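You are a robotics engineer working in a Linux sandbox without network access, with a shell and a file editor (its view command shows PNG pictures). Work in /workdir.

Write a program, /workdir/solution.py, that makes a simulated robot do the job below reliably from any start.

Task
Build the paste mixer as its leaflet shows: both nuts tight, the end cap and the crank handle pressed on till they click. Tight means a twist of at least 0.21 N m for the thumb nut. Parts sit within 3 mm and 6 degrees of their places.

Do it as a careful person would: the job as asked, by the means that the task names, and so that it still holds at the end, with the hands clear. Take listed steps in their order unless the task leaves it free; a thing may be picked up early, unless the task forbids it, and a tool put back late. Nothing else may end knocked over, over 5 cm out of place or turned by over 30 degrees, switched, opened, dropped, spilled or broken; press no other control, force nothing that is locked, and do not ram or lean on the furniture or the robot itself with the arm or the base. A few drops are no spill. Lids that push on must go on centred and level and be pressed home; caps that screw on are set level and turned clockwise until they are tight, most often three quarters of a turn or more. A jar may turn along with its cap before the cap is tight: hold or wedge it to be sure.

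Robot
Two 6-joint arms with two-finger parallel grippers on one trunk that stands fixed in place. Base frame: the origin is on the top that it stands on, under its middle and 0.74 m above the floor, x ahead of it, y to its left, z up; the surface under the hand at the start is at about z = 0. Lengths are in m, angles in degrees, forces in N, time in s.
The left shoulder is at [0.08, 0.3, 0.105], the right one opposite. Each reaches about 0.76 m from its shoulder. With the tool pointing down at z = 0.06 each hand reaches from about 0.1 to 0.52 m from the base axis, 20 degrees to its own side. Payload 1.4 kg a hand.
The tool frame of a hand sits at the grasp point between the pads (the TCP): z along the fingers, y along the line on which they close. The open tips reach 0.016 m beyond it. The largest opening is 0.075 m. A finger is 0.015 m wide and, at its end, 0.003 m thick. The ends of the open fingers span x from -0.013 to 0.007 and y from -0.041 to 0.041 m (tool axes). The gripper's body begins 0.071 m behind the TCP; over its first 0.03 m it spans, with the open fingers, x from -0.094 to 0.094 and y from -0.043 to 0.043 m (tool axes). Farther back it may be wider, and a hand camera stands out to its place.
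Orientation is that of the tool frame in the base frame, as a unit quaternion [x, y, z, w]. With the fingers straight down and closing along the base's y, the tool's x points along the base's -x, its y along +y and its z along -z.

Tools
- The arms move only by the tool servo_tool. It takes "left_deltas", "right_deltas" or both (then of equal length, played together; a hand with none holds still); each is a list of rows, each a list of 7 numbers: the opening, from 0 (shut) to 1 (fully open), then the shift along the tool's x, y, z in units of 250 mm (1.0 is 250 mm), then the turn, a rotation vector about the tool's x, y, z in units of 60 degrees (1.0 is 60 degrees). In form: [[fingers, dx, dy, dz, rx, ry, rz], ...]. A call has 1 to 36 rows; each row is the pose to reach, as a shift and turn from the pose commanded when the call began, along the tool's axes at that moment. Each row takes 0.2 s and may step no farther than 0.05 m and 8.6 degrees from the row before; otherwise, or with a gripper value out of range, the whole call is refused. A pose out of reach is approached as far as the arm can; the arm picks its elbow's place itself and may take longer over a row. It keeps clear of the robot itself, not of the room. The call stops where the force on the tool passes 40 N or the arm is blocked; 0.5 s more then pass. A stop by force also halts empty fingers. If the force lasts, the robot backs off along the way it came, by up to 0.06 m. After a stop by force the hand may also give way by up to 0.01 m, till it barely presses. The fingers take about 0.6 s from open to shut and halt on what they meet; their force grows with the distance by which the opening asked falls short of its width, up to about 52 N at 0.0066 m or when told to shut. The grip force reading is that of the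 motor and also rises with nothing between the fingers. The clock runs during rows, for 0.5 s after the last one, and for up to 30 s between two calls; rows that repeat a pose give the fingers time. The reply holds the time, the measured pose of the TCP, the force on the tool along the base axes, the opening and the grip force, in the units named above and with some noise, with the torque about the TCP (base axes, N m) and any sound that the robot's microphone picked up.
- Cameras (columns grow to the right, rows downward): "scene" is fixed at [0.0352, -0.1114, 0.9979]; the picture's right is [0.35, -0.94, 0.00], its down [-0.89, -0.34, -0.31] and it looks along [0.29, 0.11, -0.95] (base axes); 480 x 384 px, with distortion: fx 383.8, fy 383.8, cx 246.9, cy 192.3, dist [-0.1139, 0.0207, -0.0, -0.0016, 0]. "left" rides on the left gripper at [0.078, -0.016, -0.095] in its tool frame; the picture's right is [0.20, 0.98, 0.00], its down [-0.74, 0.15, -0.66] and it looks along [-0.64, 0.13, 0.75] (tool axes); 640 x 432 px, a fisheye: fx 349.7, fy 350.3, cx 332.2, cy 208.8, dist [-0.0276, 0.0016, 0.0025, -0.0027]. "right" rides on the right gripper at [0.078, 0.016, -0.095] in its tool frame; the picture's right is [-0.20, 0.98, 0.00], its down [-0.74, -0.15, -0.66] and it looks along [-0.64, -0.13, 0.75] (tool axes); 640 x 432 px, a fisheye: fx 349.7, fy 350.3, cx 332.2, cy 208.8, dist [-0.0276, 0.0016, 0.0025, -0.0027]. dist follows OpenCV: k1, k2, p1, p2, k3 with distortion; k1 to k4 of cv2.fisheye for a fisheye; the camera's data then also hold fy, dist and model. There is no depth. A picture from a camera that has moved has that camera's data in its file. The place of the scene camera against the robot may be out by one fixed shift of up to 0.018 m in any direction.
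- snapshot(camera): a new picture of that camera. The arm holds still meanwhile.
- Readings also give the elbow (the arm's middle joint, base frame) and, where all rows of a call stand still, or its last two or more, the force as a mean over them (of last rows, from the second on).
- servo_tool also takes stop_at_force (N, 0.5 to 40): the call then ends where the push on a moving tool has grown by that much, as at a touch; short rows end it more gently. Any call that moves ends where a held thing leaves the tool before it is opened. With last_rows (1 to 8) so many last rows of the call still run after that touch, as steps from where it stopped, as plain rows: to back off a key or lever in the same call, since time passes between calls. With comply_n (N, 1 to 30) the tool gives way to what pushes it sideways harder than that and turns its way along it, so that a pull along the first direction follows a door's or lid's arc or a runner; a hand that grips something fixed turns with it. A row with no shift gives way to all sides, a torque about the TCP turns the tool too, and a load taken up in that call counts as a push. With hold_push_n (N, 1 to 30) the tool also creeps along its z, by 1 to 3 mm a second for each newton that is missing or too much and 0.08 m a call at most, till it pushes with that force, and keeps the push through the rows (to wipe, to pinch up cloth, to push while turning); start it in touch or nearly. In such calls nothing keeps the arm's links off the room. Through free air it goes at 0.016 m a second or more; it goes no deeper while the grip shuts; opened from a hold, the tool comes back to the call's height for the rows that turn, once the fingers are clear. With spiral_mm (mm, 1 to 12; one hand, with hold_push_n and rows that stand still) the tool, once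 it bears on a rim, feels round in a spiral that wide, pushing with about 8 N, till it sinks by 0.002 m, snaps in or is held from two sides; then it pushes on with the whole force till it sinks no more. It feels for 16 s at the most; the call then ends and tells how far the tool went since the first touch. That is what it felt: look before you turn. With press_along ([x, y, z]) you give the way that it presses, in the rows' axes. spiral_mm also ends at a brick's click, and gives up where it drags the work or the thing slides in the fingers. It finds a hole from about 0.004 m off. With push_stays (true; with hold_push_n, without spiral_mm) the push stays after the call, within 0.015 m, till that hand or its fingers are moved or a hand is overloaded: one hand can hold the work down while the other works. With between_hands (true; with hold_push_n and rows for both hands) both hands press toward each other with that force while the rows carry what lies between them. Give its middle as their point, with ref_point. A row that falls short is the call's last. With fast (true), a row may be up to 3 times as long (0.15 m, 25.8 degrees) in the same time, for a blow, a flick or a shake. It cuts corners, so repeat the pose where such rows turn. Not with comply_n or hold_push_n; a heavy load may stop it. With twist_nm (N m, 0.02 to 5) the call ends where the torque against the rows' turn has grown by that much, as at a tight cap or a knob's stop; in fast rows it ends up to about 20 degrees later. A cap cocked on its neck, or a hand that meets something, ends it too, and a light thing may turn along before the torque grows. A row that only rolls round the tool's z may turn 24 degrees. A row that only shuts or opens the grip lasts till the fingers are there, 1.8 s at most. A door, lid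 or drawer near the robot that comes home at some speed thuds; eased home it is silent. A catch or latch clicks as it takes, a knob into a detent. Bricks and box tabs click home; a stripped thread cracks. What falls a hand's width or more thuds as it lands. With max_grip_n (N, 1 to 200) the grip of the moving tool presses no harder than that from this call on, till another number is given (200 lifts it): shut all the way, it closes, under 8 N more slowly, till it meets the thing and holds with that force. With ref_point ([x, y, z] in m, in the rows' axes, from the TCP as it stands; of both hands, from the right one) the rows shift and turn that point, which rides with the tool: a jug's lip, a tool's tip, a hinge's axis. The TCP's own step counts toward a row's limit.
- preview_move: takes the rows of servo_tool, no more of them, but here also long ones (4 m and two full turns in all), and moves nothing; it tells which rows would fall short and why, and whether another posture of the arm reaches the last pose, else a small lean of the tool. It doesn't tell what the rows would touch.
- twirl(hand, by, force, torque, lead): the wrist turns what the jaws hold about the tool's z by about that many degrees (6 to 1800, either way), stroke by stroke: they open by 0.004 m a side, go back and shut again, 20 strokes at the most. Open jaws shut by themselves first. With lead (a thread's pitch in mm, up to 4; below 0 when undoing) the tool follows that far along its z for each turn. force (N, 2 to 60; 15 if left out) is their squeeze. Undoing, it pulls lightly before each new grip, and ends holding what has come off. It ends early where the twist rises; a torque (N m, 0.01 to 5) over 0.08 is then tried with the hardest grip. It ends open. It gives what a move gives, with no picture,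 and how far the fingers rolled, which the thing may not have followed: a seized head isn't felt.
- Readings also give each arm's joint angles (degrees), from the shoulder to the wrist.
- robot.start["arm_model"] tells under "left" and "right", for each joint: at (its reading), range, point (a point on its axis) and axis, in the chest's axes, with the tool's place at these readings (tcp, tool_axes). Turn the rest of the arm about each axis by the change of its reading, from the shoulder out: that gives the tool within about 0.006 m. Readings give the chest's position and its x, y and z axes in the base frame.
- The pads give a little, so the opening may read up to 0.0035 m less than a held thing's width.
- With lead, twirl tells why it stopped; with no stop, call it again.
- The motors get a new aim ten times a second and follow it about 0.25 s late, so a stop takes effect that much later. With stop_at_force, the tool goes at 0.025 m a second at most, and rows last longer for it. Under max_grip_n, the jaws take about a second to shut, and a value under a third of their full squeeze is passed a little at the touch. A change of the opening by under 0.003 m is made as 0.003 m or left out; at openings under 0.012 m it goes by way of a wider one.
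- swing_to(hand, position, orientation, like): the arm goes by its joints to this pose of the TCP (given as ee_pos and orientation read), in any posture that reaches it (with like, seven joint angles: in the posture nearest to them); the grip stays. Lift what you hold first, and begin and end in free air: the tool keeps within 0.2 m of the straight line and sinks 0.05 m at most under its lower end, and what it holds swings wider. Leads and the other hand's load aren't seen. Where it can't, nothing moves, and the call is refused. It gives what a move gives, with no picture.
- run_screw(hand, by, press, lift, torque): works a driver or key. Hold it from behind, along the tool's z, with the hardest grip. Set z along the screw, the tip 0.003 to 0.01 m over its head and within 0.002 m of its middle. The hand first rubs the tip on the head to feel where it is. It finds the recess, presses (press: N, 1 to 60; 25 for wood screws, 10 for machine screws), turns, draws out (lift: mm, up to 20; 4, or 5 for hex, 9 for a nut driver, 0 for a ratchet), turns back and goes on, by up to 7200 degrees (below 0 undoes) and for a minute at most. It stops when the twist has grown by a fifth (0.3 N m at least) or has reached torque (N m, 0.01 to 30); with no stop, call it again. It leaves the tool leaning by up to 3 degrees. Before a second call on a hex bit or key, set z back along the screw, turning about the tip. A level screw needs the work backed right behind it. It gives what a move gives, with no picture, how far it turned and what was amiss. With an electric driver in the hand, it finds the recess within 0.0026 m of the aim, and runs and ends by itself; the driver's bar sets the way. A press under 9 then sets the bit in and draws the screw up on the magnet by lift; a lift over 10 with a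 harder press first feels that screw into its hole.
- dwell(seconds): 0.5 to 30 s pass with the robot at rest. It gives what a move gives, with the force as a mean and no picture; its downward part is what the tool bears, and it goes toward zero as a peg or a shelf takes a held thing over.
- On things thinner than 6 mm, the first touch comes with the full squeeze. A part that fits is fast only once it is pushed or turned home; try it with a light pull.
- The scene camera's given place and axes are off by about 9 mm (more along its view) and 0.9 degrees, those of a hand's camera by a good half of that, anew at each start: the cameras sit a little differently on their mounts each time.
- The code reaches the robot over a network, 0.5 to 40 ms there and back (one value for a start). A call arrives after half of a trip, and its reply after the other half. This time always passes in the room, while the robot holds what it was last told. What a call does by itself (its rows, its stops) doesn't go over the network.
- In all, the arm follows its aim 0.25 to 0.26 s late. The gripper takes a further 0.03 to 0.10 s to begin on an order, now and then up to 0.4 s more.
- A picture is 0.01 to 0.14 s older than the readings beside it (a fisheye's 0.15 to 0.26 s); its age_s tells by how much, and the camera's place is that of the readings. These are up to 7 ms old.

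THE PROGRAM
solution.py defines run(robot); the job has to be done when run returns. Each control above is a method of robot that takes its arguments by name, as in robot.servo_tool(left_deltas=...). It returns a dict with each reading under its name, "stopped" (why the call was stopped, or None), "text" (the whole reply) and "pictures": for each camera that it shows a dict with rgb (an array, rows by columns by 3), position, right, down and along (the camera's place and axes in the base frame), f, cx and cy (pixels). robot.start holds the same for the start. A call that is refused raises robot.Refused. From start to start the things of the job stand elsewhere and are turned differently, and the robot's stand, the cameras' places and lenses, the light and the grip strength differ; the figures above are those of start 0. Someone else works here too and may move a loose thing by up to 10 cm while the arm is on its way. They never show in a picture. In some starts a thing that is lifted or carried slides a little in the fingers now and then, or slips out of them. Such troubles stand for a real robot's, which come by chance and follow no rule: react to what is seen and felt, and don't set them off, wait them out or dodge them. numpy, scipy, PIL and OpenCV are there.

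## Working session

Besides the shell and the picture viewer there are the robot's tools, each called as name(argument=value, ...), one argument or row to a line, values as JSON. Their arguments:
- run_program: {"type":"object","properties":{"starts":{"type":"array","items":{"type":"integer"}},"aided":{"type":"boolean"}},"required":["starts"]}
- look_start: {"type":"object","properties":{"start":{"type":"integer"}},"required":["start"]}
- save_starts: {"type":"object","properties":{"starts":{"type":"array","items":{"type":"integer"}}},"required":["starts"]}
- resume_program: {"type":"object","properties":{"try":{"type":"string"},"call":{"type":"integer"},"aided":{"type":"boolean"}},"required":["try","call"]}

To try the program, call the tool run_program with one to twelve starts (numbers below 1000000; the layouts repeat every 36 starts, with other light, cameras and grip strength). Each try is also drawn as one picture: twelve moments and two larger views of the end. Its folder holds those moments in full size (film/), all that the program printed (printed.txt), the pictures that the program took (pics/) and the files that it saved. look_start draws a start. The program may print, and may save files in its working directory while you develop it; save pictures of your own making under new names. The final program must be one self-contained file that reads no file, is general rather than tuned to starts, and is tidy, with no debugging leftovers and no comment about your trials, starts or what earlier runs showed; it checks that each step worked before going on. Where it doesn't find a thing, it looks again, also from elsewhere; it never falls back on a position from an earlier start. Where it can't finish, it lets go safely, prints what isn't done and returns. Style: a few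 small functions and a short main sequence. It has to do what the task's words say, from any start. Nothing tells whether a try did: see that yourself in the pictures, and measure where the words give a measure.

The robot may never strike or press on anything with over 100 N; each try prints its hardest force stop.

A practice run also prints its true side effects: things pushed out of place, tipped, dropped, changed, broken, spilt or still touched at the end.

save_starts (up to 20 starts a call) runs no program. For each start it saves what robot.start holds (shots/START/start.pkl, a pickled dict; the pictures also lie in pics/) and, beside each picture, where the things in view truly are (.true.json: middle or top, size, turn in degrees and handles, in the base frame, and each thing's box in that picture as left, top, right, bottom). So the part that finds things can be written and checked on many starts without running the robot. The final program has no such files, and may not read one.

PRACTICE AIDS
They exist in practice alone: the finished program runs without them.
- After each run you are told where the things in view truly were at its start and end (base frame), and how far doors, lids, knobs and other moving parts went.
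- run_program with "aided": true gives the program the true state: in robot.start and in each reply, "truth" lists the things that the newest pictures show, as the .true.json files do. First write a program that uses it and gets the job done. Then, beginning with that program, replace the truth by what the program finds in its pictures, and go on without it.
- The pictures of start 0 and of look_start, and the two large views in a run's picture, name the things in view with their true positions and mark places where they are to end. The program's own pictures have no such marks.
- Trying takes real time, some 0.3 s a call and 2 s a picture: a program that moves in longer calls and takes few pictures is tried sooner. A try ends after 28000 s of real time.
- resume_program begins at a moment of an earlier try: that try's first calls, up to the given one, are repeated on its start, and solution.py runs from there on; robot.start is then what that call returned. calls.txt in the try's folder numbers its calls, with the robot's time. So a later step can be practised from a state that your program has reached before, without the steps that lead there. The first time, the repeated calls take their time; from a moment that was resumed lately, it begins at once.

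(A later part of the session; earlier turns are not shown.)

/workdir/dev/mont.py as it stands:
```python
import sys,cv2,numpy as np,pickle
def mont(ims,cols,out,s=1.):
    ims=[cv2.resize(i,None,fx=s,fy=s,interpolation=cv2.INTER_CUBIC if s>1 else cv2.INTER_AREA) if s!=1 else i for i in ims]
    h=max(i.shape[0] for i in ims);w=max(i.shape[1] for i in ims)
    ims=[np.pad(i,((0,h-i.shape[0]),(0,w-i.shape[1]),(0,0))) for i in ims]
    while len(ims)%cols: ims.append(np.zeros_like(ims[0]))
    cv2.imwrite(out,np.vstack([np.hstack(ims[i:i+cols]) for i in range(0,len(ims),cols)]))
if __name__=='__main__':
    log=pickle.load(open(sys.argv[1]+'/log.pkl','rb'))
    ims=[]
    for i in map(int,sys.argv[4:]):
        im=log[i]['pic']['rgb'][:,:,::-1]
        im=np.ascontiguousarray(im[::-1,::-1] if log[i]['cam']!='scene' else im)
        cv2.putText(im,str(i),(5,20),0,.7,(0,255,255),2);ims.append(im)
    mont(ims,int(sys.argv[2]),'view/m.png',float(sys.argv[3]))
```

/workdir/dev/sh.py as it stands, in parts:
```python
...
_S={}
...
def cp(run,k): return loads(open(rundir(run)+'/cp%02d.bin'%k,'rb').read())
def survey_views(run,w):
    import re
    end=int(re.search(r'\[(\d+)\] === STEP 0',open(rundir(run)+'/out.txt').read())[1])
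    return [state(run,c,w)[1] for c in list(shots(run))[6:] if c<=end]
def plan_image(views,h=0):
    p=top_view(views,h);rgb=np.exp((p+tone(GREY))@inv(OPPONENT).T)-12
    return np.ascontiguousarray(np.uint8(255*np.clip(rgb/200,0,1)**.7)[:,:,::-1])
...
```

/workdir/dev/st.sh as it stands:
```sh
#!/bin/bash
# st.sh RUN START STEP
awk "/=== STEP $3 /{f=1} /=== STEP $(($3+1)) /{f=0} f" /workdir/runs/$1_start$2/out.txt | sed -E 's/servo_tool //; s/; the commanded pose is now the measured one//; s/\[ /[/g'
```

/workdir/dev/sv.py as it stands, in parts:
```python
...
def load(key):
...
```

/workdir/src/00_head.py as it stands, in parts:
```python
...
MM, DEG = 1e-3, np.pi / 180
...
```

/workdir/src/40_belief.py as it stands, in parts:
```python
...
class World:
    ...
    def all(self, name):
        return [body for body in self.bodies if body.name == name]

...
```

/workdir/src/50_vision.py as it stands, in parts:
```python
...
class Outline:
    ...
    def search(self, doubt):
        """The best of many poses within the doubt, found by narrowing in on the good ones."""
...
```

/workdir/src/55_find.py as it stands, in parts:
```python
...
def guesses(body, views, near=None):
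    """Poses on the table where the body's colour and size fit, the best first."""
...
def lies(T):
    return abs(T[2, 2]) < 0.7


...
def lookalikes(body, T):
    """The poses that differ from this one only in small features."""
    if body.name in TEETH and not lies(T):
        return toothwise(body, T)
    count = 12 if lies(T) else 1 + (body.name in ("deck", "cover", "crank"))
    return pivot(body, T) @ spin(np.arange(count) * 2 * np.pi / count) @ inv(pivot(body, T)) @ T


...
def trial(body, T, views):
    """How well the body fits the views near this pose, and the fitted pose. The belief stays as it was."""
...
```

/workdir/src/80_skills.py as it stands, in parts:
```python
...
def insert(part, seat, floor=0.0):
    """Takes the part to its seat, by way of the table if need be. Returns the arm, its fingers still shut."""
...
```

```bash
cd /workdir; cat dev/sum.py; python3 dev/sum.py 026 | grep -v "heard''snap" | cut -c1-260
```

```text
"""sum.py RUNPREFIX : one-line-per-trouble summary"""
import sys,glob,re
for d in sorted(glob.glob('/workdir/runs/%s_start*'%sys.argv[1]),key=lambda d:int(d.split('start')[1])):
    try:L=open(d+'/out.txt').read().splitlines()
    except Exception: print(d,'no out');continue
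    print('##',d.split('/')[-1],L[-1][:80]);step='';rubs={};stops=[];ev={}
    for l in L:
        if '=== STEP' in l: step=' '.join(l.split(' t ')[0].split()[3:])
        if ' rub ' in l: k=step.split()[0];rubs[k]=rubs.get(k,0)+1
        if ' plan ' in l and ' stop ' in l: stops.append(step)
        if 'Traceback' in l: print('  ',step,'|',l[-330:])
        elif 'SETBACK' in l or '!!' in l or 'LIMIT' in l:
            m=re.match(r'\[(\d+)\] (.*)',l)
            t=re.sub(r'[-\d.,\[\]]+ ?','',m[2].replace('servo_tool ','').replace('SETBACK ',''))[:60]
            ev.setdefault((step,t),[]).append(m[1])
    for (s,t),c in ev.items():print('  ',s,'|',t,'@'+','.join(c[:6]))
    print('   last',step,'| rubs',' '.join('%s:%d'%x for x in rubs.items()),'| relays',' '.join(s.split()[0] for s in stops))
## 026_start0 [1134] END t 1277 real 1960 cpu 70
   15 crank | the crank sits badly in the fingers @931
   15 crank | the crank was not where it had been seen @957
   last 17 handle | rubs  | relays 6 13 15 15
## 026_start1 [1069] END t 1227 real 2019 cpu 63
   3 deck | the deck was not where it had been seen @287
   4 bush | the bush was not where it had been seen @339
   14 nut | !! stopped in row (right hand): the held thing left the tool @887,889
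   last 17 handle | rubs 16:2 | relays 
## 026_start2 [674] END t 747 real 1103 cpu 41
   2 bowl | the bowl was not where it had been seen @357
   4 bush | the bush is not quite home @532
   4 bush | the bush sits badly in the fingers @571
   4 bush | the bush does not go down @674
   4 bush | there is nowhere to put the bush @674,674,674,674,674,674
   last 4 bush | rubs 0:25 1:1 4:74 | relays 
## 026_start3 [1307] END t 1380 real 2816 cpu 64
   17 handle | the handle does not go down @1230
   last 17 handle | rubs 1:5 5:3 15:51 17:48 | relays 6 15
## 026_start4 [1168] END t 1317 real 2441 cpu 63
   5 beater | !! None ('right hand out of reachapproached as far as the ar @347
   5 beater | out of reach @347
   last 17 handle | rubs 1:4 5:2 9:80 15:3 | relays 5 11
## 026_start5 [1030] END t 1160 real 1692 cpu 93
   15 crank | !! None ('left hand out of reachapproached as far as the arm @951,958,960
   15 crank | out of reach @951,960
   15 crank | something is in the arm's way @959
   16 cap | no grip reaches the cap @1029,1029,1029,1029,1029,1029
   last 16 cap | rubs 1:14 5:11 12:3 | relays 5 11 15 15 15 15
## 026_start6 [1100] END t 1245 real 1852 cpu 86
   2 bowl | the bowl was not where it had been seen @241
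   6 beater | something is in the arm's way @416
   last 17 handle | rubs 0:2 6:1 | relays 6 6 13 17
## 026_start7 [1195] END t 1316 real 2209 cpu 68
   last 17 handle | rubs 8:62 | relays 5 15 17
## 026_start8 [1071] END t 1208 real 1848 cpu 64
   8 small gear | !! None ('right hand out of reachapproached as far as the ar @526
   8 small gear | out of reach @526
   9 small gear | the small gear was not where it had been seen @577
   last 17 handle | rubs 1:1 5:1 | relays 5 8
## 026_start9 [1030] END t 1165 real 1852 cpu 59
   last 17 handle | rubs 0:1 15:1 | relays 6 13
## 026_start10 [1171] END t 1307 real 1893 cpu 95
   3 deck | something is in the arm's way @271,274,277
   6 beater | something is in the arm's way @450
   6 beater | the beater was not where it had been seen @465,482
   6 beater | the beater sits badly in the fingers @501
   6 beater | !! stopped in row (right hand): the held thing left the tool @507
   9 small gear | the small gear was not where it had been seen @640
   13 nut | !! None ('right hand out of reachapproached as far as the ar @923
   14 nut | !! None ('right hand out of reachapproached as far as the ar @1013
   last 17 handle | rubs 15:1 | relays 5 6 6 6 6 12
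## 026_start11 [1517] END t 1658 real 4201 cpu 64
   9 small gear | the small gear sits badly in the fingers @601
   15 crank | the crank does not go down @1169,1361
   15 crank | LIMIT @1517
   last 15 crank | rubs 3:10 6:21 15:250 | relays 6 15
```

```bash
cd /workdir; dev/st.sh 026 2 4 | grep -v " rub " | cut -c1-220 | head -70
```

```text
[446] === STEP 4 bush t 510 real 610 cpu 34
[446] plan bush left cost 2.2 2 tilt 10
[450] seen 0.50
[453] seen 0.46
[459] gripped bush width 16.9 off [-0.6 0.2 -0.7] | err [-2. -344.4 0.1] tilt 0/0
[462] held 0.35 [0. -0. -0. 0. -0. 0.] w 16.9 mixer 1.00 | err [-1.8 -343.8 37.5] tilt 0/0
[466] held 0.39 [-0.1 0. 0.1 -0. -0. 0. ] w 16.9 mixer 0.91 | err [-209.8 -234.1 103.2] tilt 0/0
[471] held 0.34 [0. -0. -0. -0. -0. -0.] w 16.9 mixer 0.90 | err [-211.3 -233.3 101.1] tilt 0/0
[477] sunk [-0.5 -0.2 18.6] twist 0 [0.5, -0.5, 5.4] | err [-210.4 -233.1 96.9] tilt 1/0
[490] held 0.43 [-0. 0. 0. -0. -0. -0.] w 16.9 mixer 0.91 | err [-215.3 -236. 100.2] tilt 1/0
[494] sunk [-0.1 -1. 18.7] twist 0 [4.0, -3.6, 6.2] | err [-210.1 -232.4 97. ] tilt 1/0
[507] held 0.53 [0.7 0.9 -1.5 -0.7 -2.5 0.3] w 16.9 mixer 0.92 | err [-215. -233.9 101.4] tilt 2/0
[512] sunk [0.1 -0.7 19.6] twist 0 [2.1, -0.8, 5.6] | err [-210.4 -232.4 97.9] tilt 1/0
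[519] sunk [-1.5 7.9 0.9] twist 0 [2.2, -2.6, 6.5] | err [-215.3 -239.4 79.2] tilt 1/0
[532] jolt bush 0.44 -> 0.77
[532] jolt bush 0.77 -> 0.77
[532] FITTED bush 0.79 [-3.7 11.1 4.5 -1.6 -0.1 -0.2] | err [-216.1 -243.5 82.8] tilt 2/0
[532] SETBACK the bush is not quite home
[532] plan bush left cost 1.7 2 tilt 20
[536] seen 0.75
[539] seen 0.68
[544] gripped bush width 16.9 off [-0.1 0.2 -0.4] | err [-216.8 -244.9 83.4] tilt 2/0
[547] held 0.45 [-0. 0. 0. 0. -0. 0.] w 16.9 mixer 0.90 | err [-217.2 -245. 120.4] tilt 1/0
[551] held 0.49 [0. -0. -0. 0. 0. 0.] w 16.9 mixer 0.95 | err [-210.9 -233.9 106.2] tilt 0/0
[556] held 0.47 [0. -0. -0. -0. -0. -0.] w 16.9 mixer 0.96 | err [-210.7 -233.1 102.3] tilt 0/0
[558] sunk [-0.2 -0.7 21.5] twist 0 [-1.0, -0.8, 4.5] | err [-210.1 -232.8 100.1] tilt 1/0
[571] held 0.11 [0. -0. -0. 0. 0. -0.] w 16.9 mixer 0.91 | err [-211.8 -234.1 102.6] tilt 0/0
[571] SETBACK the bush sits badly in the fingers
[582] plan bush left cost 2.3 2 tilt 10
[586] seen 0.52
[589] seen 0.63
[595] gripped bush width 16.9 off [-0.2 -0.5 0.4] | err [-7. -288.9 -0.1] tilt 0/0
[598] held 0.34 [-0. 0. 0. -0. -0. -0.] w 16.9 mixer 1.00 | err [-6.6 -289.3 42. ] tilt 0/0
[602] jolt bush 0.39 -> 0.70
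[602] jolt bush 0.70 -> 0.70
[602] held 0.70 [2.9 0.5 -3.6 -0.5 -0.5 0.1] w 16.9 mixer 0.84 | err [-213.5 -235.8 108.5] tilt 1/0
[608] held 0.72 [0.3 -0.1 -0.4 0.1 0.2 -0.1] w 16.9 mixer 0.87 | err [-209.7 -232.4 103.8] tilt 0/0
[611] sunk [-0.8 -0.4 20.3] twist 0 [-0.6, 2.3, 5.9] | err [-209.9 -233.2 98.8] tilt 1/0
[624] held 0.70 [0.2 -0.1 -0.3 0.2 0.2 -0.1] w 16.9 mixer 0.93 | err [-211.6 -233.3 101.2] tilt 0/0
[629] sunk [-0.2 -0.3 20.7] twist 0 [0.3, -1.0, 5.8] | err [-210.4 -232.9 99.2] tilt 1/0
[642] held 0.71 [0.2 -0. -0.3 -0.1 0.1 -0. ] w 16.9 mixer 0.89 | err [-212. -233.9 102.4] tilt 0/0
[647] sunk [0. 0.1 21.1] twist 0 [2.7, -2.0, 6.0] | err [-210.9 -233. 99.6] tilt 1/0
[660] held 0.72 [0.3 -0. -0.3 0.2 -0. -0.1] w 16.9 mixer 0.94 | err [-212.1 -233.7 103.3] tilt 0/0
[664] sunk [-0.5 0.3 21.5] twist 0 [1.3, -1.5, 6.4] | err [-210.6 -233.5 100. ] tilt 1/0
[674] SETBACK the bush does not go down
[674] SETBACK there is nowhere to put the bush
[674] SETBACK there is nowhere to put the bush
[674] SETBACK there is nowhere to put the bush
[674] SETBACK there is nowhere to put the bush
[674] SETBACK there is nowhere to put the bush
[674] SETBACK there is nowhere to put the bush
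[674] SETBACK there is nowhere to put the bush
[674] SETBACK there is nowhere to put the bush
[674] SETBACK there is nowhere to put the bush
[674] SETBACK there is nowhere to put the bush
[674] SETBACK there is nowhere to put the bush
[674] SETBACK there is nowhere to put the bush
[674] SETBACK there is nowhere to put the bush
[674] END t 747 real 1103 cpu 41
```

```bash
cd /workdir; grep -E "locate (cap|bush)" runs/026_start*/out.txt runs/024_start*/out.txt | cut -c1-150; cat dev/mv.py; python3 dev/mv.py 026 4 400 2:450:bush 2:453:bush 2:462:bush 2:532:bush
```

```text
runs/026_start0/out.txt:[115] locate cap 0.98 (array([340., -35., 0.]), False)
runs/026_start0/out.txt:[115] locate bush 0.93 (array([ 296.5, -248.9, 0. ]), False)
runs/026_start1/out.txt:[109] locate cap 1.0 (array([ 285.1, -305.4, 0. ]), False)
runs/026_start1/out.txt:[109] locate bush 0.99 (array([ 228.5, -138.7, 0. ]), False)
runs/026_start1/out.txt:[339] locate bush 1.05 (array([ 227.3, -138.4, -0. ]), False)
runs/026_start10/out.txt:[105] locate cap 0.97 (array([ 135.5, -158.9, 0. ]), False)
runs/026_start10/out.txt:[105] locate bush 1.02 (array([350.3, 71.6, 0. ]), False)
runs/026_start11/out.txt:[115] locate cap 0.95 (array([ 165.8, -323.4, 0. ]), False)
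runs/026_start11/out.txt:[115] locate bush 0.85 (array([ 302.4, -348.1, -0. ]), False)
runs/026_start2/out.txt:[115] locate cap 0.77 (array([ 551.7, -142.7, 8.9]), True)
runs/026_start2/out.txt:[115] locate bush 0.69 (array([ 200.3, -137.5, 0. ]), False)
runs/026_start3/out.txt:[109] locate cap 0.98 (array([ 525.3, -348. , -0. ]), False)
runs/026_start3/out.txt:[109] locate bush 0.93 (array([ 428.9, -316.6, 0. ]), False)
runs/026_start4/out.txt:[105] locate cap 1.0 (array([ 359.9, -457.4, 0. ]), False)
runs/026_start4/out.txt:[105] locate bush 0.87 (array([ 504.2, -138.8, 0. ]), False)
runs/026_start5/out.txt:[105] locate cap 0.96 (array([ 612. , -333.7, 9. ]), True)
runs/026_start5/out.txt:[105] locate bush 1.01 (array([253.3, -97.4, 0. ]), False)
runs/026_start6/out.txt:[115] locate cap 1.0 (array([ 192.1, -270.9, 0. ]), False)
runs/026_start6/out.txt:[115] locate bush 0.99 (array([117.1, 41.6, 0. ]), False)
runs/026_start7/out.txt:[109] locate cap 1.0 (array([ 396.7, -238.1, 0. ]), False)
runs/026_start7/out.txt:[109] locate bush 0.93 (array([206.6, 37. , 0. ]), False)
runs/026_start8/out.txt:[115] locate cap 0.98 (array([ 418.6, -127.9, 0. ]), False)
runs/026_start8/out.txt:[115] locate bush 1.1 (array([229. , 201.7, 0. ]), False)
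runs/026_start9/out.txt:[115] locate cap 0.99 (array([ 416.6, -194.9, 0. ]), False)
runs/026_start9/out.txt:[115] locate bush 0.97 (array([ 321.2, -164.7, 0. ]), False)
runs/024_start12/out.txt:[115] locate cap [0.69, 0.76, 0.67, 0.7, 0.76, 0.66, 0.74, 0.71, 0.76, 0.71, 0.75, 0.7, 1.0]
runs/024_start12/out.txt:[115] locate bush [1.15]
runs/024_start12/out.txt:[332] locate bush [0.99]
runs/024_start12/out.txt:[364] locate bush [1.05]
runs/024_start12/out.txt:[396] locate bush [1.1]
runs/024_start12/out.txt:[428] locate bush [1.02]
runs/024_start13/out.txt:[115] locate cap [0.84, 0.82, 0.78, 0.76, 0.85, 0.85, 0.84, 0.78, 0.76, 0.77, 0.85, 0.83]
runs/024_start13/out.txt:[115] locate bush [1.09]
runs/024_start14/out.txt:[115] locate cap [0.53, 0.6, 0.55, 0.71, 0.53, 0.56, 0.57, 0.64, 0.62, 0.7, 0.62, 0.55, 0.99]
runs/024_start14/out.txt:[115] locate bush [0.87]
runs/024_start15/out.txt:[115] locate cap [0.61, 0.57, 0.55, 0.88, 0.91, 0.58, 0.54, 0.6, 0.56, 0.87, 0.91, 0.64]
runs/024_start15/out.txt:[115] locate bush [1.11]
runs/024_start16/out.txt:[115] locate cap [0.49, 0.53, 0.52, 0.82, 0.63, 0.53, 0.5, 0.59, 0.59, 0.81, 0.67, 0.55]
runs/024_start16/out.txt:[115] locate bush [1.07]
runs/024_start17/out.txt:[115] locate cap [0.64, 0.68, 0.57, 0.83, 0.81, 0.56, 0.61, 0.7, 0.57, 0.82, 0.82, 0.62]
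runs/024_start17/out.txt:[115] locate bush [1.08]
runs/024_start18/out.txt:[115] locate cap [0.7, 0.71, 0.68, 0.69, 0.72, 0.72, 0.69, 0.59, 0.63, 0.62, 0.66, 0.74, 0.94]
runs/024_start18/out.txt:[115] locate bush [1.04]
runs/024_start19/out.txt:[115] locate cap [0.85, 0.81, 0.76, 0.73, 0.79, 0.76, 0.86, 0.83, 0.77, 0.75, 0.78, 0.78]
runs/024_start19/out.txt:[115] locate bush [1.08]
runs/024_start19/out.txt:[1079] locate cap [0.57, 0.53, 0.58, 0.62, 0.44, 0.6, 0.54, 0.51, 0.48, 0.65, 0.41, 0.61, 1.0]
runs/024_start20/out.txt:[115] locate cap [0.73, 0.82, 0.8, 0.7, 0.74, 0.75, 0.71, 0.81, 0.74, 0.7, 0.77, 0.69]
runs/024_start20/out.txt:[115] locate bush [1.08]
runs/024_start20/out.txt:[982] locate cap [0.58, 0.47, 0.56, 0.53, 0.53, 0.54, 0.54, 0.48, 0.52, 0.54, 0.54, 0.53, 1.0]
runs/024_start21/out.txt:[115] locate cap [0.78, 0.79, 0.78, 0.74, 0.81, 0.74, 0.78, 0.8, 0.79, 0.76, 0.81, 0.78]
runs/024_start21/out.txt:[115] locate bush [0.98]
runs/024_start22/out.txt:[105] locate cap [0.66, 0.6, 0.55, 0.47, 0.74, 0.49, 0.62, 0.65, 0.61, 0.67, 0.76, 0.6, 1.0]
runs/024_start22/out.txt:[105] locate bush [1.09]
runs/024_start22/out.txt:[1241] locate cap [0.51, 0.55, 0.65, 0.64, 0.4, 0.5, 0.55, 0.58, 0.68, 0.7, 0.47, 0.58, 0.96]
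runs/024_start23/out.txt:[115] locate cap [0.59, 0.67, 0.78, 0.74, 0.72, 0.71, 0.56, 0.67, 0.74, 0.73, 0.69, 0.73, 0.96]
runs/024_start23/out.txt:[115] locate bush [1.04]
"""mv.py RUN cols size  start:call[:name[!]] ...  (nearest shot at or before the call)"""
import sys;sys.path.insert(0,'/workdir/dev')
from sh import *
ims=[];size=int(sys.argv[3])
for a in sys.argv[4:]:
    s,c,*names=a.split(':');r='/workdir/runs/%s_start%s'%(sys.argv[1],s);c=max(k for k in shots(r) if k<=int(c));w,v=state(r,c)
    for n in names or ['-']:
        if n=='-': im=whole(v,size)
        elif n=='o': im=cv2.resize(overlay(w,v),(size*640//432,size),interpolation=cv2.INTER_AREA)
        elif n=='c': im=np.ascontiguousarray(cv2.resize(whole(v,432)[132:,160:460],(size,size),interpolation=cv2.INTER_CUBIC))
        else: im=draw(v,nearest(w,v,n.strip('!')),size,n[-1]!='!')
        cv2.putText(im,'%s:%d'%(s,c),(3,size-6),0,.5,(0,255,255),1);ims.append(im)
mont(ims,int(sys.argv[2]),'/workdir/view/m.png')
```

View /workdir/view/m.png

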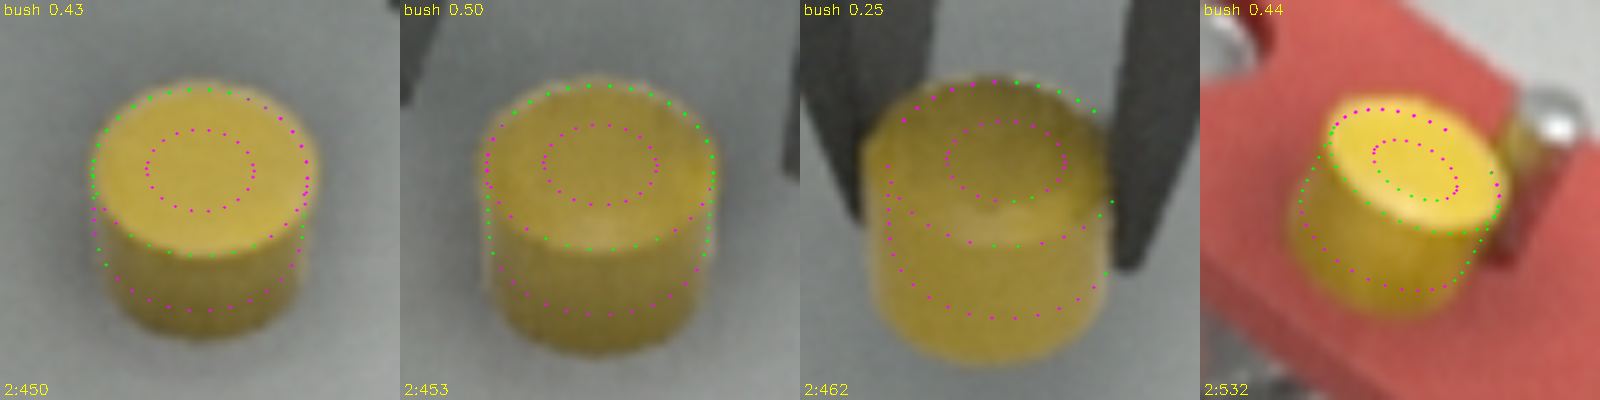

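```bash
cd /workdir; cat dev/sh.py; cat dev/sv.py
```

```text
"""sh.py RUN cols size  call[:name[:name..]] ...   (name '-' = whole picture; suffix ! = no fit)"""
import sys,pickle,glob,time,os;sys.path.insert(0,'/workdir/dev')
os.environ['OMP_NUM_THREADS']='1'
from mont import mont
for f in sorted(glob.glob('/workdir/src/*.py'))+['/workdir/dev/hooks.py']:exec(compile(open(f).read(),f,'exec'))
np.set_printoptions(precision=2,suppress=True,linewidth=200,legacy='1.25')
note=print
def rundir(r): return r if r!='.' and os.path.isdir(r) else sorted(glob.glob('/workdir/runs/%s*'%r))[-1] if r!='.' else sorted(glob.glob('/workdir/runs/*'))[-1]
_S={}
def shots(run):
    run=rundir(run)
    if run not in _S:
        s=pickle.load(open(run+'/shots.pkl','rb'))
        fs=sorted((f for f in glob.glob(run+'/pics/*.png') if 'scene' not in f),key=lambda f:int(os.path.basename(f).split('_')[0]))[-len(s):]
        _S[run]={x[0]:(*x,f) for x,f in zip(s,fs)}
    return _S[run]
def state(run,call,world=None):
    c,side,meta,blob,f=shots(run)[call];assert side in f,(side,f)
    w=loads(blob);arm=next(a for a in w.arms if a.side==side)
    if world is not None:
        b=next(a for a in world.arms if a.side==side);b.reading,b.width=arm.reading,arm.width;b.assume(b.reading,b.width);w,arm=world,b
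    return w,View(arm,dict(meta,rgb=cv2.imread(f)[:,:,::-1]))
def draw(view,body,size=300,fit=True,extra=None):
    o=Outline(view,body)
    if o.length<25:return np.zeros((size,size,3),np.uint8)
    sh=o.fit((body.doubt(view.arm.camera)+(0 if extra is None else np.diag(extra**2)))*(1 if fit else 1e-6))
    px,_=o.placed(o.twist);c=(px.min(0)+px.max(0))/2;h=int(np.ptp(px,axis=0).max()*.6)+12;s=size/2/h
    im=cv2.getRectSubPix(np.uint8(255*np.clip(o.view.rgb/200,0,1)**.7),(2*h,2*h),tuple(map(float,c)))[:,:,::-1];im=cv2.resize(im,(size,size),interpolation=cv2.INTER_CUBIC)
    for u,g in zip(px,o.good):cv2.circle(im,tuple((((u-c)*s+size/2-.5)*16).astype(int)),14,(0,255,0) if g else (255,0,255),-1,cv2.LINE_AA,4)
    im=np.ascontiguousarray(im[::-1,::-1]);cv2.putText(im,'%s %.2f'%(body.name,sh),(3,14),0,.5,(0,255,255),1);return im
def nearest(w,v,name):
    return min((b for b in w.bodies if b.name.startswith(name.replace('_',' '))),key=lambda b:norm(b.centre-v.arm.hand.pose[:3,3])+(not b.known))
def whole(v,size):
    im=np.uint8(255*np.clip(v.rgb/200,0,1)**.7)[::-1,::-1,::-1];return np.ascontiguousarray(cv2.resize(im,(size*640//432,size),interpolation=cv2.INTER_AREA if size<432 else cv2.INTER_CUBIC))
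def cp(run,k): return loads(open(rundir(run)+'/cp%02d.bin'%k,'rb').read())
def survey_views(run,w):
    import re
    end=int(re.search(r'\[(\d+)\] === STEP 0',open(rundir(run)+'/out.txt').read())[1])
    return [state(run,c,w)[1] for c in list(shots(run))[6:] if c<=end]
def plan_image(views,h=0):
    p=top_view(views,h);rgb=np.exp((p+tone(GREY))@inv(OPPONENT).T)-12
    return np.ascontiguousarray(np.uint8(255*np.clip(rgb/200,0,1)**.7)[:,:,::-1])
def topx(p): return np.int32((np.atleast_2d(p)[:,1::-1]-[MAP_Y[0],MAP_X[0]])/CELL)
if __name__=='__main__':
    ims=[];size=int(sys.argv[3])
    for a in sys.argv[4:]:
        c,*names=a.split(':');w,v=state(sys.argv[1],int(c))
        for n in names or ['-']:
            im=whole(v,size) if n=='-' else draw(v,nearest(w,v,n.strip('!')),size,n[-1]!='!')
            cv2.putText(im,c,(3,size-6),0,.5,(0,255,255),1);ims.append(im)
    mont(ims,int(sys.argv[2]),'/workdir/view/m.png')
def overlay(w,v,names=None):
    im=whole(v,432)
    for b in w.bodies:
        if b.known and (b.fitted or b is v.arm.load if names is None else b.name in names):
            o=Outline(v,b)
            if o.length:
                for u in o.placed(np.zeros(6))[0]:cv2.circle(im,(int(639.5-u[0]),int(431.5-u[1])),0 if b.name!='base' else 1,(0,255,0),-1)
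    return im
"""offline surveys: load(key) -> world (fingers calibrated only), views, truth"""
import sys,json;sys.path.insert(0,'/workdir/dev')
from sh import *
import sh
KEYS=['023_start%d'%s for s in (0,1,3,6,7,8,9)]+['006_start%d'%s for s in (5,10,11,13,18,23)]
def truth_of(s):
    T={}
    def add(t):T[(t['name'],*np.round(t['centre'][:2],2))]=dict(t,name=NAMES.get(t['name'],t['name']))
    for f in glob.glob('/workdir/shots/%d/pics/*.true.json'%s):
        j=json.load(open(f))
        for t in (j if isinstance(j,list) else j.get('things',j.get('truth'))):add(t)
    if os.path.exists('/workdir/runs/006_start%d'%s):
        for l in pickle.load(open('/workdir/runs/006_start%d/log.pkl'%s,'rb')):
            for t in l['truth'] or []:add(t)
    return list(T.values())
def load(key):
    run='/workdir/runs/'+key;s=int(key.split('start')[1]);w=World()
    class R: start=pickle.load(open('/workdir/shots/0/start.pkl','rb'))
    A={k:Arm(w,R,k) for k in('left','right')}
    for n in SHAPES:
        for k in range(1+(n in PAIRS)):Body(w,n,SHAPES[n])
    def view(side,reading,width,pic):
        a=A[side];a.reading,a.width=reading,width;a.assume(reading,width);return View(a,pic)
    if key[:3]=='006':
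        L=[(l['tag'],l['cam'],inverse(inv(A[l['cam']].root)@l['T']),l['o'][l['cam']+'_grip_width'],l['pic']) for l in pickle.load(open(run+'/log.pkl','rb')) if l['tag'] in('finger','survey')]
    else:
        import re
        m=re.search(r'\[(\d+)\] === STEP 0',open(run+'/out.txt').read());end=int(m[1]) if m else 1e9;L=[]
        for k,(c,side,meta,blob,f) in enumerate(shots(run).values()):
            if c<=end:
                a=next(a for a in loads(blob).arms if a.side==side);L.append(('finger' if k<6 else 'survey',side,a.reading,a.width,dict(meta,rgb=cv2.imread(f)[:,:,::-1])))
    for l in L:
        if l[0]=='finger':
            v=view(*l[1:]);[match(v,f) for f in v.arm.fingers]
    V=[view(*l[1:]) for l in L if l[0]=='survey' and not (l[1]=='left' and l[2][0]>45*DEG)]
    return w,V,truth_of(s%36)
def report(w,truth,quiet=True):
    D.truth=truth;out=[]
    for b in w.bodies:
        if b.name in SHAPES and b.name not in('stand','leaflet','base'):
            c=[t for t in truth if t['name']==b.name]
            if not b.known: out.append('MISSING '+b.name);continue
            if len(c)<len(w.all(b.name)):continue
            e=err(b);v=np.array(e.split('[')[1].split(']')[0].split(),float)
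            if norm(v)>3.5 or not quiet: out.append('%s %s'%(b.name,e))
    return out
def analyse(key,parts=True):
    w,V,T=load(key);calls=[V,[],[]]
    sh.sweep=lambda arm,earlier=():calls.pop(0)
    sh.sight_fingers=lambda arm:None
    keep=sh.locate
    if not parts:sh.locate=lambda b,v:keep(b,v) if b.name in('deck','cover','stand') else None
    survey(w);sh.locate=keep;return w,V,T
if __name__=='__main__':
    for key in [k for k in KEYS if len(sys.argv)<2 or k.split('start')[1] in sys.argv[1:]]:
        log=[];sh.note=lambda *a:log.append(a);t=time.time();w,V,T=analyse(key)
        print(key,'%.0fs'%(time.time()-t),[(a[1],max(a[2],default=0),len(a[2])) for a in log if a[0]=='locate' and max(a[2],default=0)<(.66 if a[1] in ("bowl","small gear") else .8)],report(w,T),flush=True)
```

```bash
cd /workdir; cat > dev/t5.py <<'E'
import sys;sys.path.insert(0,'/workdir/dev')
from sh import *
import sh
run='/workdir/runs/026_start2'
w=cp(run,0);V=survey_views(run,w)
cap,bush=w.all('cap')[0],w.all('bush')[0]
cap.known=bush.known=False
for b in w.bodies:
    if b.name=='obstacle':print(b.centre/MM,b.size/MM)
for b in (cap,bush):
    for g in guesses(b,V)[:10]:
        s,T=trial(b,g,V);print(b.name,g[:3,3]/MM,lies(g),round(s,2),T[:3,3]/MM)
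im=plan_image(V,0.007);cv2.imwrite('view/m.png',cv2.resize(im[::-1,::-1],None,fx=2,fy=2))
E
python3 dev/t5.py
```

```text
[  0.   0. 300.] [119.86 119.86 600.  ]
[300. 815. 450.] [ 200. 1600.  900.]
[ 60. 300.  80.] [ 99.88 204.   160.  ]
[  60. -300.   80.] [ 99.88 204.   160.  ]
[810.26   0.   450.  ] [ 200. 1600.  900.]
[ 436.25 -500.     50.  ] [ 47.5 205.  100. ]
[ 326.25 -458.75   50.  ] [ 52.5  47.5 100. ]
[ 230. -550.   50.] [ 85.  95. 100.]
[ 450.  -107.5    6. ] [ 5. 90. 12.]
[ 223.75 -436.25    6.  ] [62.5 62.5 12. ]
cap [ 199.   -143.56    9.  ] True 0.61 [ 197.69 -144.22    9.  ]
cap [ 202.5 -137.5    0. ] False 0.75 [ 200.9  -137.54    0.  ]
cap [ 548.5  -148.56    9.  ] True 0.71 [ 548.61 -148.51    8.95]
cap [ 545.  -142.5    0. ] False 0.7 [ 545.89 -143.19    0.  ]
cap [386.   483.94   9.  ] True 0.0 [386.   483.94   9.  ]
cap [382.5 487.5   0. ] False 0.0 [382.5 487.5   0. ]
cap [384.64 340.5    9.  ] True 0.0 [384.64 340.5    9.  ]
cap [392.5 345.    0. ] False 0.0 [392.5 345.    0. ]
bush [ 202.5 -137.5    0. ] False 0.69 [ 200.34 -137.45    0.  ]
bush [ 545.  -142.5    0. ] False 0.89 [ 547.44 -143.02    0.  ]
bush [382.5 487.5   0. ] False 0.0 [382.5 487.5   0. ]
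bush [392.5 345.    0. ] False 0.0 [392.5 345.    0. ]
bush [390. 375.   0.] False 0.0 [390. 375.   0.]
bush [387.5 420.    0. ] False 0.0 [385.15 419.73  -0.  ]
bush [592.5 110.    0. ] False 0.0 [592.5 110.    0. ]
bush [545.  80.   0.] False 0.0 [545.  80.   0.]
```

View /workdir/view/m.png

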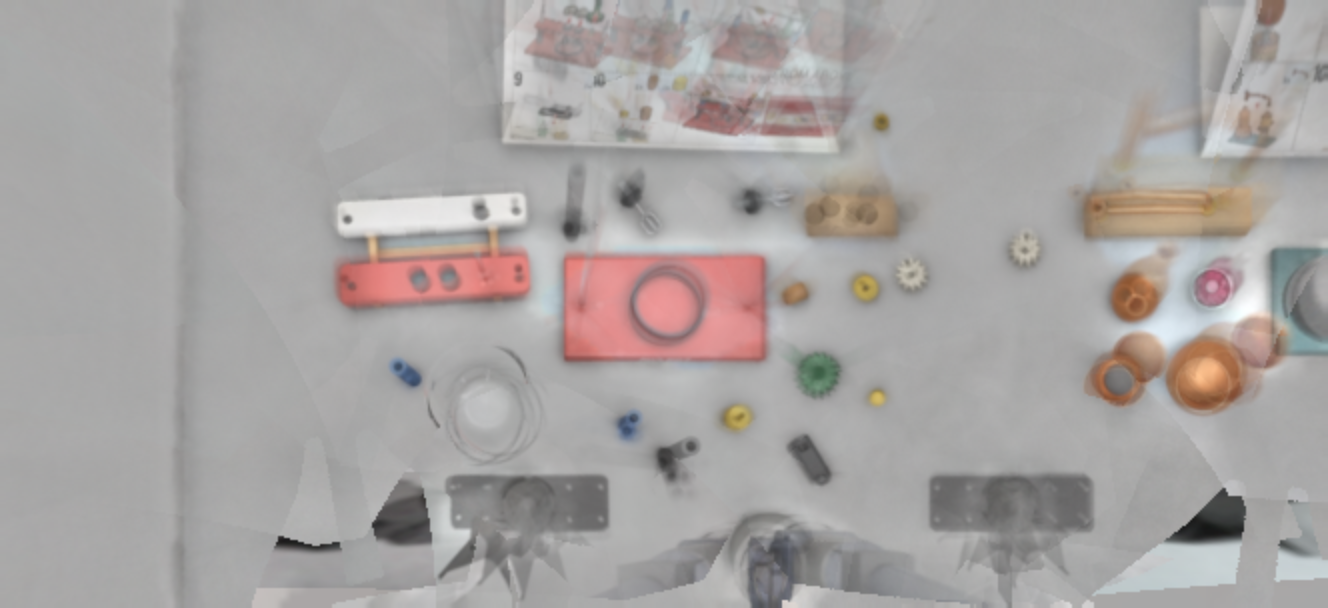

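```bash
cd /workdir; ls runs/026_start0; cat > dev/t5.py <<'E'
import sys;sys.path.insert(0,'/workdir/dev')
from sh import *
import sh
for s in map(int,sys.argv[1:]):
    run='/workdir/runs/%s_start%d'%('026' if s<12 else '024',s)
    w=cp(run,0);V=survey_views(run,w)
    cap,bush=w.all('cap')[0],w.all('bush')[0]
    P={'cap':cap.centre,'bush':bush.centre}
    if s==2:P={'bush':cap.centre,'cap':bush.centre}
    cap.known=bush.known=False
    out={}
    for b in (cap,bush):
        for g in guesses(b,V)[:8]:
            for n,p in P.items():
                if norm(g[:2,3]-p[:2])<.02:
                    sc,T=trial(b,g,V)
                    sc=max([sc]+[trial(b,U,V)[0] for U in lookalikes(b,T)[1:]])
                    out[b.name+'@'+n+('L' if lies(g) else '')]=round(float(sc),2)
    print(s,dict(sorted(out.items())),flush=True);sh._S.clear()
E
python3 dev/t5.py 0 1 2 3 4 5 6 7 8 9 10 11 > /tmp/a.txt & python3 dev/t5.py 12 13 14 15 16 17 18 19 20 21 22 23 > /tmp/b.txt; wait; cat /tmp/a.txt /tmp/b.txt
```

```text
calls.txt
cp00.bin
cp01.bin
cp02.bin
cp03.bin
cp04.bin
cp05.bin
cp06.bin
cp07.bin
cp08.bin
cp09.bin
cp10.bin
cp11.bin
cp12.bin
cp13.bin
cp14.bin
cp15.bin
cp16.bin
cp17.bin
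film
film.png
out.txt
pics
plays.pkl
printed.txt
shots.pkl
solution.py
0 {'bush@bush': 0.93, 'bush@cap': 0.89, 'cap@bush': 0.72, 'cap@bushL': 0.64, 'cap@cap': 0.98, 'cap@capL': 0.81}
1 {'bush@bush': 0.99, 'bush@cap': 0.8, 'cap@bush': 0.72, 'cap@bushL': 0.5, 'cap@cap': 1.0, 'cap@capL': 0.96}
2 {'bush@bush': 0.89, 'bush@cap': 0.69, 'cap@bush': 0.69, 'cap@bushL': 0.77, 'cap@cap': 0.75, 'cap@capL': 0.64}
3 {'bush@bush': 0.93, 'bush@cap': 0.77, 'cap@bush': 0.78, 'cap@bushL': 0.64, 'cap@cap': 0.98, 'cap@capL': 0.87}
4 {'bush@bush': 0.87, 'bush@cap': 0.89, 'cap@bush': 0.74, 'cap@bushL': 0.76, 'cap@cap': 1.0, 'cap@capL': 0.76}
5 {'bush@bush': 1.01, 'bush@cap': 0.82, 'cap@bush': 0.83, 'cap@bushL': 0.44, 'cap@cap': 0.83, 'cap@capL': 0.96}
6 {'bush@bush': 0.99, 'bush@cap': 0.94, 'cap@bush': 0.65, 'cap@bushL': 0.44, 'cap@cap': 1.0, 'cap@capL': 0.84}
7 {'bush@bush': 0.93, 'bush@cap': 0.79, 'cap@bush': 0.52, 'cap@bushL': 0.46, 'cap@cap': 1.0, 'cap@capL': 0.74}
8 {'bush@bush': 1.1, 'bush@cap': 0.79, 'cap@bush': 0.87, 'cap@bushL': 0.59, 'cap@cap': 0.98, 'cap@capL': 0.81}
9 {'bush@bush': 0.97, 'bush@cap': 0.78, 'cap@bush': 0.9, 'cap@bushL': 0.65, 'cap@cap': 0.99, 'cap@capL': 0.79}
10 {'bush@bush': 1.03, 'bush@cap': 0.98, 'cap@bush': 0.88, 'cap@bushL': 0.73, 'cap@cap': 0.97, 'cap@capL': 0.83}
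11 {'bush@bush': 0.85, 'bush@cap': 0.97, 'cap@bush': 0.63, 'cap@bushL': 0.74, 'cap@cap': 0.95, 'cap@capL': 0.83}
12 {'bush@bush': 1.15, 'bush@cap': 0.84, 'cap@bush': 0.85, 'cap@bushL': 0.79, 'cap@cap': 1.0, 'cap@capL': 0.78}
13 {'bush@bush': 1.08, 'bush@cap': 0.92, 'cap@bush': 0.91, 'cap@bushL': 0.74, 'cap@cap': 0.98, 'cap@capL': 0.87}
14 {'bush@bush': 0.88, 'bush@cap': 0.91, 'cap@bush': 0.53, 'cap@bushL': 0.45, 'cap@cap': 1.0, 'cap@capL': 0.72}
15 {'bush@bush': 1.11, 'bush@cap': 0.67, 'cap@bush': 0.81, 'cap@bushL': 0.64, 'cap@cap': 1.0, 'cap@capL': 0.91}
16 {'bush@bush': 1.07, 'bush@cap': 0.72, 'cap@bush': 0.83, 'cap@bushL': 0.61, 'cap@cap': 1.0, 'cap@capL': 0.82}
17 {'bush@bush': 1.08, 'bush@cap': 0.66, 'cap@bush': 0.9, 'cap@bushL': 0.81, 'cap@cap': 0.95, 'cap@capL': 0.84}
18 {'bush@bush': 1.03, 'bush@cap': 0.95, 'cap@bush': 0.85, 'cap@bushL': 0.67, 'cap@cap': 0.94, 'cap@capL': 0.73}
19 {'bush@bush': 1.07, 'bush@cap': 0.81, 'cap@bush': 0.81, 'cap@bushL': 0.59, 'cap@cap': 1.0, 'cap@capL': 0.86}
20 {'bush@bush': 1.08, 'bush@cap': 0.73, 'cap@bush': 0.87, 'cap@bushL': 0.61, 'cap@cap': 0.99, 'cap@capL': 0.82}
21 {'bush@bush': 0.98, 'bush@cap': 0.87, 'cap@bush': 0.63, 'cap@bushL': 0.77, 'cap@cap': 0.98, 'cap@capL': 0.82}
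22 {'bush@bush': 1.09, 'bush@cap': 0.92, 'cap@bush': 0.82, 'cap@bushL': 0.64, 'cap@cap': 1.0, 'cap@capL': 0.76}
23 {'bush@bush': 1.04, 'bush@cap': 0.93, 'cap@bush': 0.87, 'cap@bushL': 0.57, 'cap@cap': 0.96, 'cap@capL': 0.79}
```

```bash
cd /workdir; cat > dev/seen.py <<'E'
import sys,glob,re,collections
S=collections.defaultdict(list);H=collections.defaultdict(list);F=collections.defaultdict(list)
for r in sys.argv[1:]:
  for d in sorted(glob.glob('/workdir/runs/%s_start*'%r)):
    n=None
    for l in open(d+'/out.txt'):
        m=re.search(r'=== STEP \d+ (.*) t ',l)
        if m:n=m[1]
        m=re.search(r'\] seen ([\d.]+)',l)
        if m:S[n].append(float(m[1]))
        m=re.search(r'\] held ([\d.]+)',l)
        if m:H[n].append(float(m[1]))
        m=re.search(r'FITTED \D+ ([\d.]+)',l)
        if m:F[n].append(float(m[1]))
import numpy as np
for n in S:print('%-13s'%n,*[(t,np.percentile(X[n],[0,3,10,30,50,90]).round(2).tolist()) for t,X in(('seen',S),('held',H),('fit',F))])
E
python3 dev/seen.py 024 026; cat runs/026_start0/printed.txt | tail -30; python3 - <<'E'
import json,glob
for f in glob.glob('/workdir/shots/5/pics/*.true.json'):
    j=json.load(open(f))
    for t in (j if isinstance(j,list) else j.get('things',j.get('truth'))):
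        if 'cap' in t['name']:print(t)
E
```

```text
long sleeve   ('seen', [0.57, 0.68, 0.76, 0.84, 0.87, 0.93]) ('held', [0.62, 0.67, 0.73, 0.83, 0.86, 0.94]) ('fit', [0.0, 0.56, 0.73, 0.8, 0.83, 0.87])
bowl          ('seen', [0.0, 0.28, 0.67, 0.71, 0.76, 0.9]) ('held', [1.0, 1.0, 1.0, 1.0, 1.0, 1.0]) ('fit', [0.54, 0.54, 0.59, 0.66, 0.76, 0.96])
deck          ('seen', [0.0, 0.8, 0.84, 0.89, 0.93, 0.98]) ('held', [0.71, 0.83, 0.87, 0.91, 0.94, 0.98]) ('fit', [0.88, 0.88, 0.9, 0.93, 0.93, 0.98])
bush          ('seen', [0.0, 0.35, 0.68, 0.82, 0.85, 1.02]) ('held', [0.11, 0.34, 0.49, 0.77, 0.96, 1.06]) ('fit', [0.73, 0.75, 0.77, 0.85, 0.91, 0.97])
beater        ('seen', [0.07, 0.57, 0.66, 0.82, 0.86, 0.98]) ('held', [0.61, 0.66, 0.72, 0.81, 0.87, 0.97]) ('fit', [0.46, 0.47, 0.73, 0.88, 0.94, 0.99])
drive gear    ('seen', [0.82, 0.83, 0.84, 0.86, 0.88, 0.91]) ('held', [0.71, 0.75, 0.78, 0.82, 0.84, 0.88]) ('fit', [0.77, 0.78, 0.81, 0.87, 0.89, 0.91])
small gear    ('seen', [0.0, 0.6, 0.74, 0.92, 0.98, 1.14]) ('held', [0.17, 0.4, 0.54, 0.72, 0.8, 0.95]) ('fit', [0.83, 0.89, 0.9, 0.98, 1.03, 1.1])
short sleeve  ('seen', [0.0, 0.69, 0.73, 0.79, 0.84, 0.92]) ('held', [0.5, 0.58, 0.62, 0.71, 0.79, 0.87]) ('fit', [0.5, 0.53, 0.64, 0.71, 0.78, 0.89])
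cover         ('seen', [0.88, 0.9, 0.94, 0.97, 0.98, 1.0]) ('held', [0.56, 0.57, 0.63, 0.73, 0.75, 0.86]) ('fit', [0.67, 0.68, 0.71, 0.72, 0.83, 0.88])
nut           ('seen', [0.55, 0.82, 0.93, 0.97, 0.99, 1.0]) ('held', [0.6, 0.65, 0.86, 0.92, 0.95, 1.0]) ('fit', [0.76, 0.79, 0.83, 0.86, 0.89, 1.0])
crank         ('seen', [0.15, 0.52, 0.75, 0.84, 0.9, 1.0]) ('held', [0.13, 0.64, 0.73, 0.85, 0.9, 0.99]) ('fit', [0.51, 0.58, 0.67, 0.75, 0.81, 0.95])
cap           ('seen', [0.0, 0.33, 0.4, 0.79, 0.98, 1.0]) ('held', [0.21, 0.32, 0.38, 0.69, 0.9, 0.99]) ('fit', [0.55, 0.79, 0.92, 0.93, 0.99, 0.99])
handle        ('seen', [0.7, 0.72, 0.85, 0.88, 0.92, 0.99]) ('held', [0.69, 0.7, 0.71, 0.77, 0.82, 0.94]) ('fit', [0.56, 0.6, 0.66, 0.74, 0.8, 0.97])
Setback: the crank sits badly in the fingers
Setback: the crank was not where it had been seen
The paste mixer is built.
```

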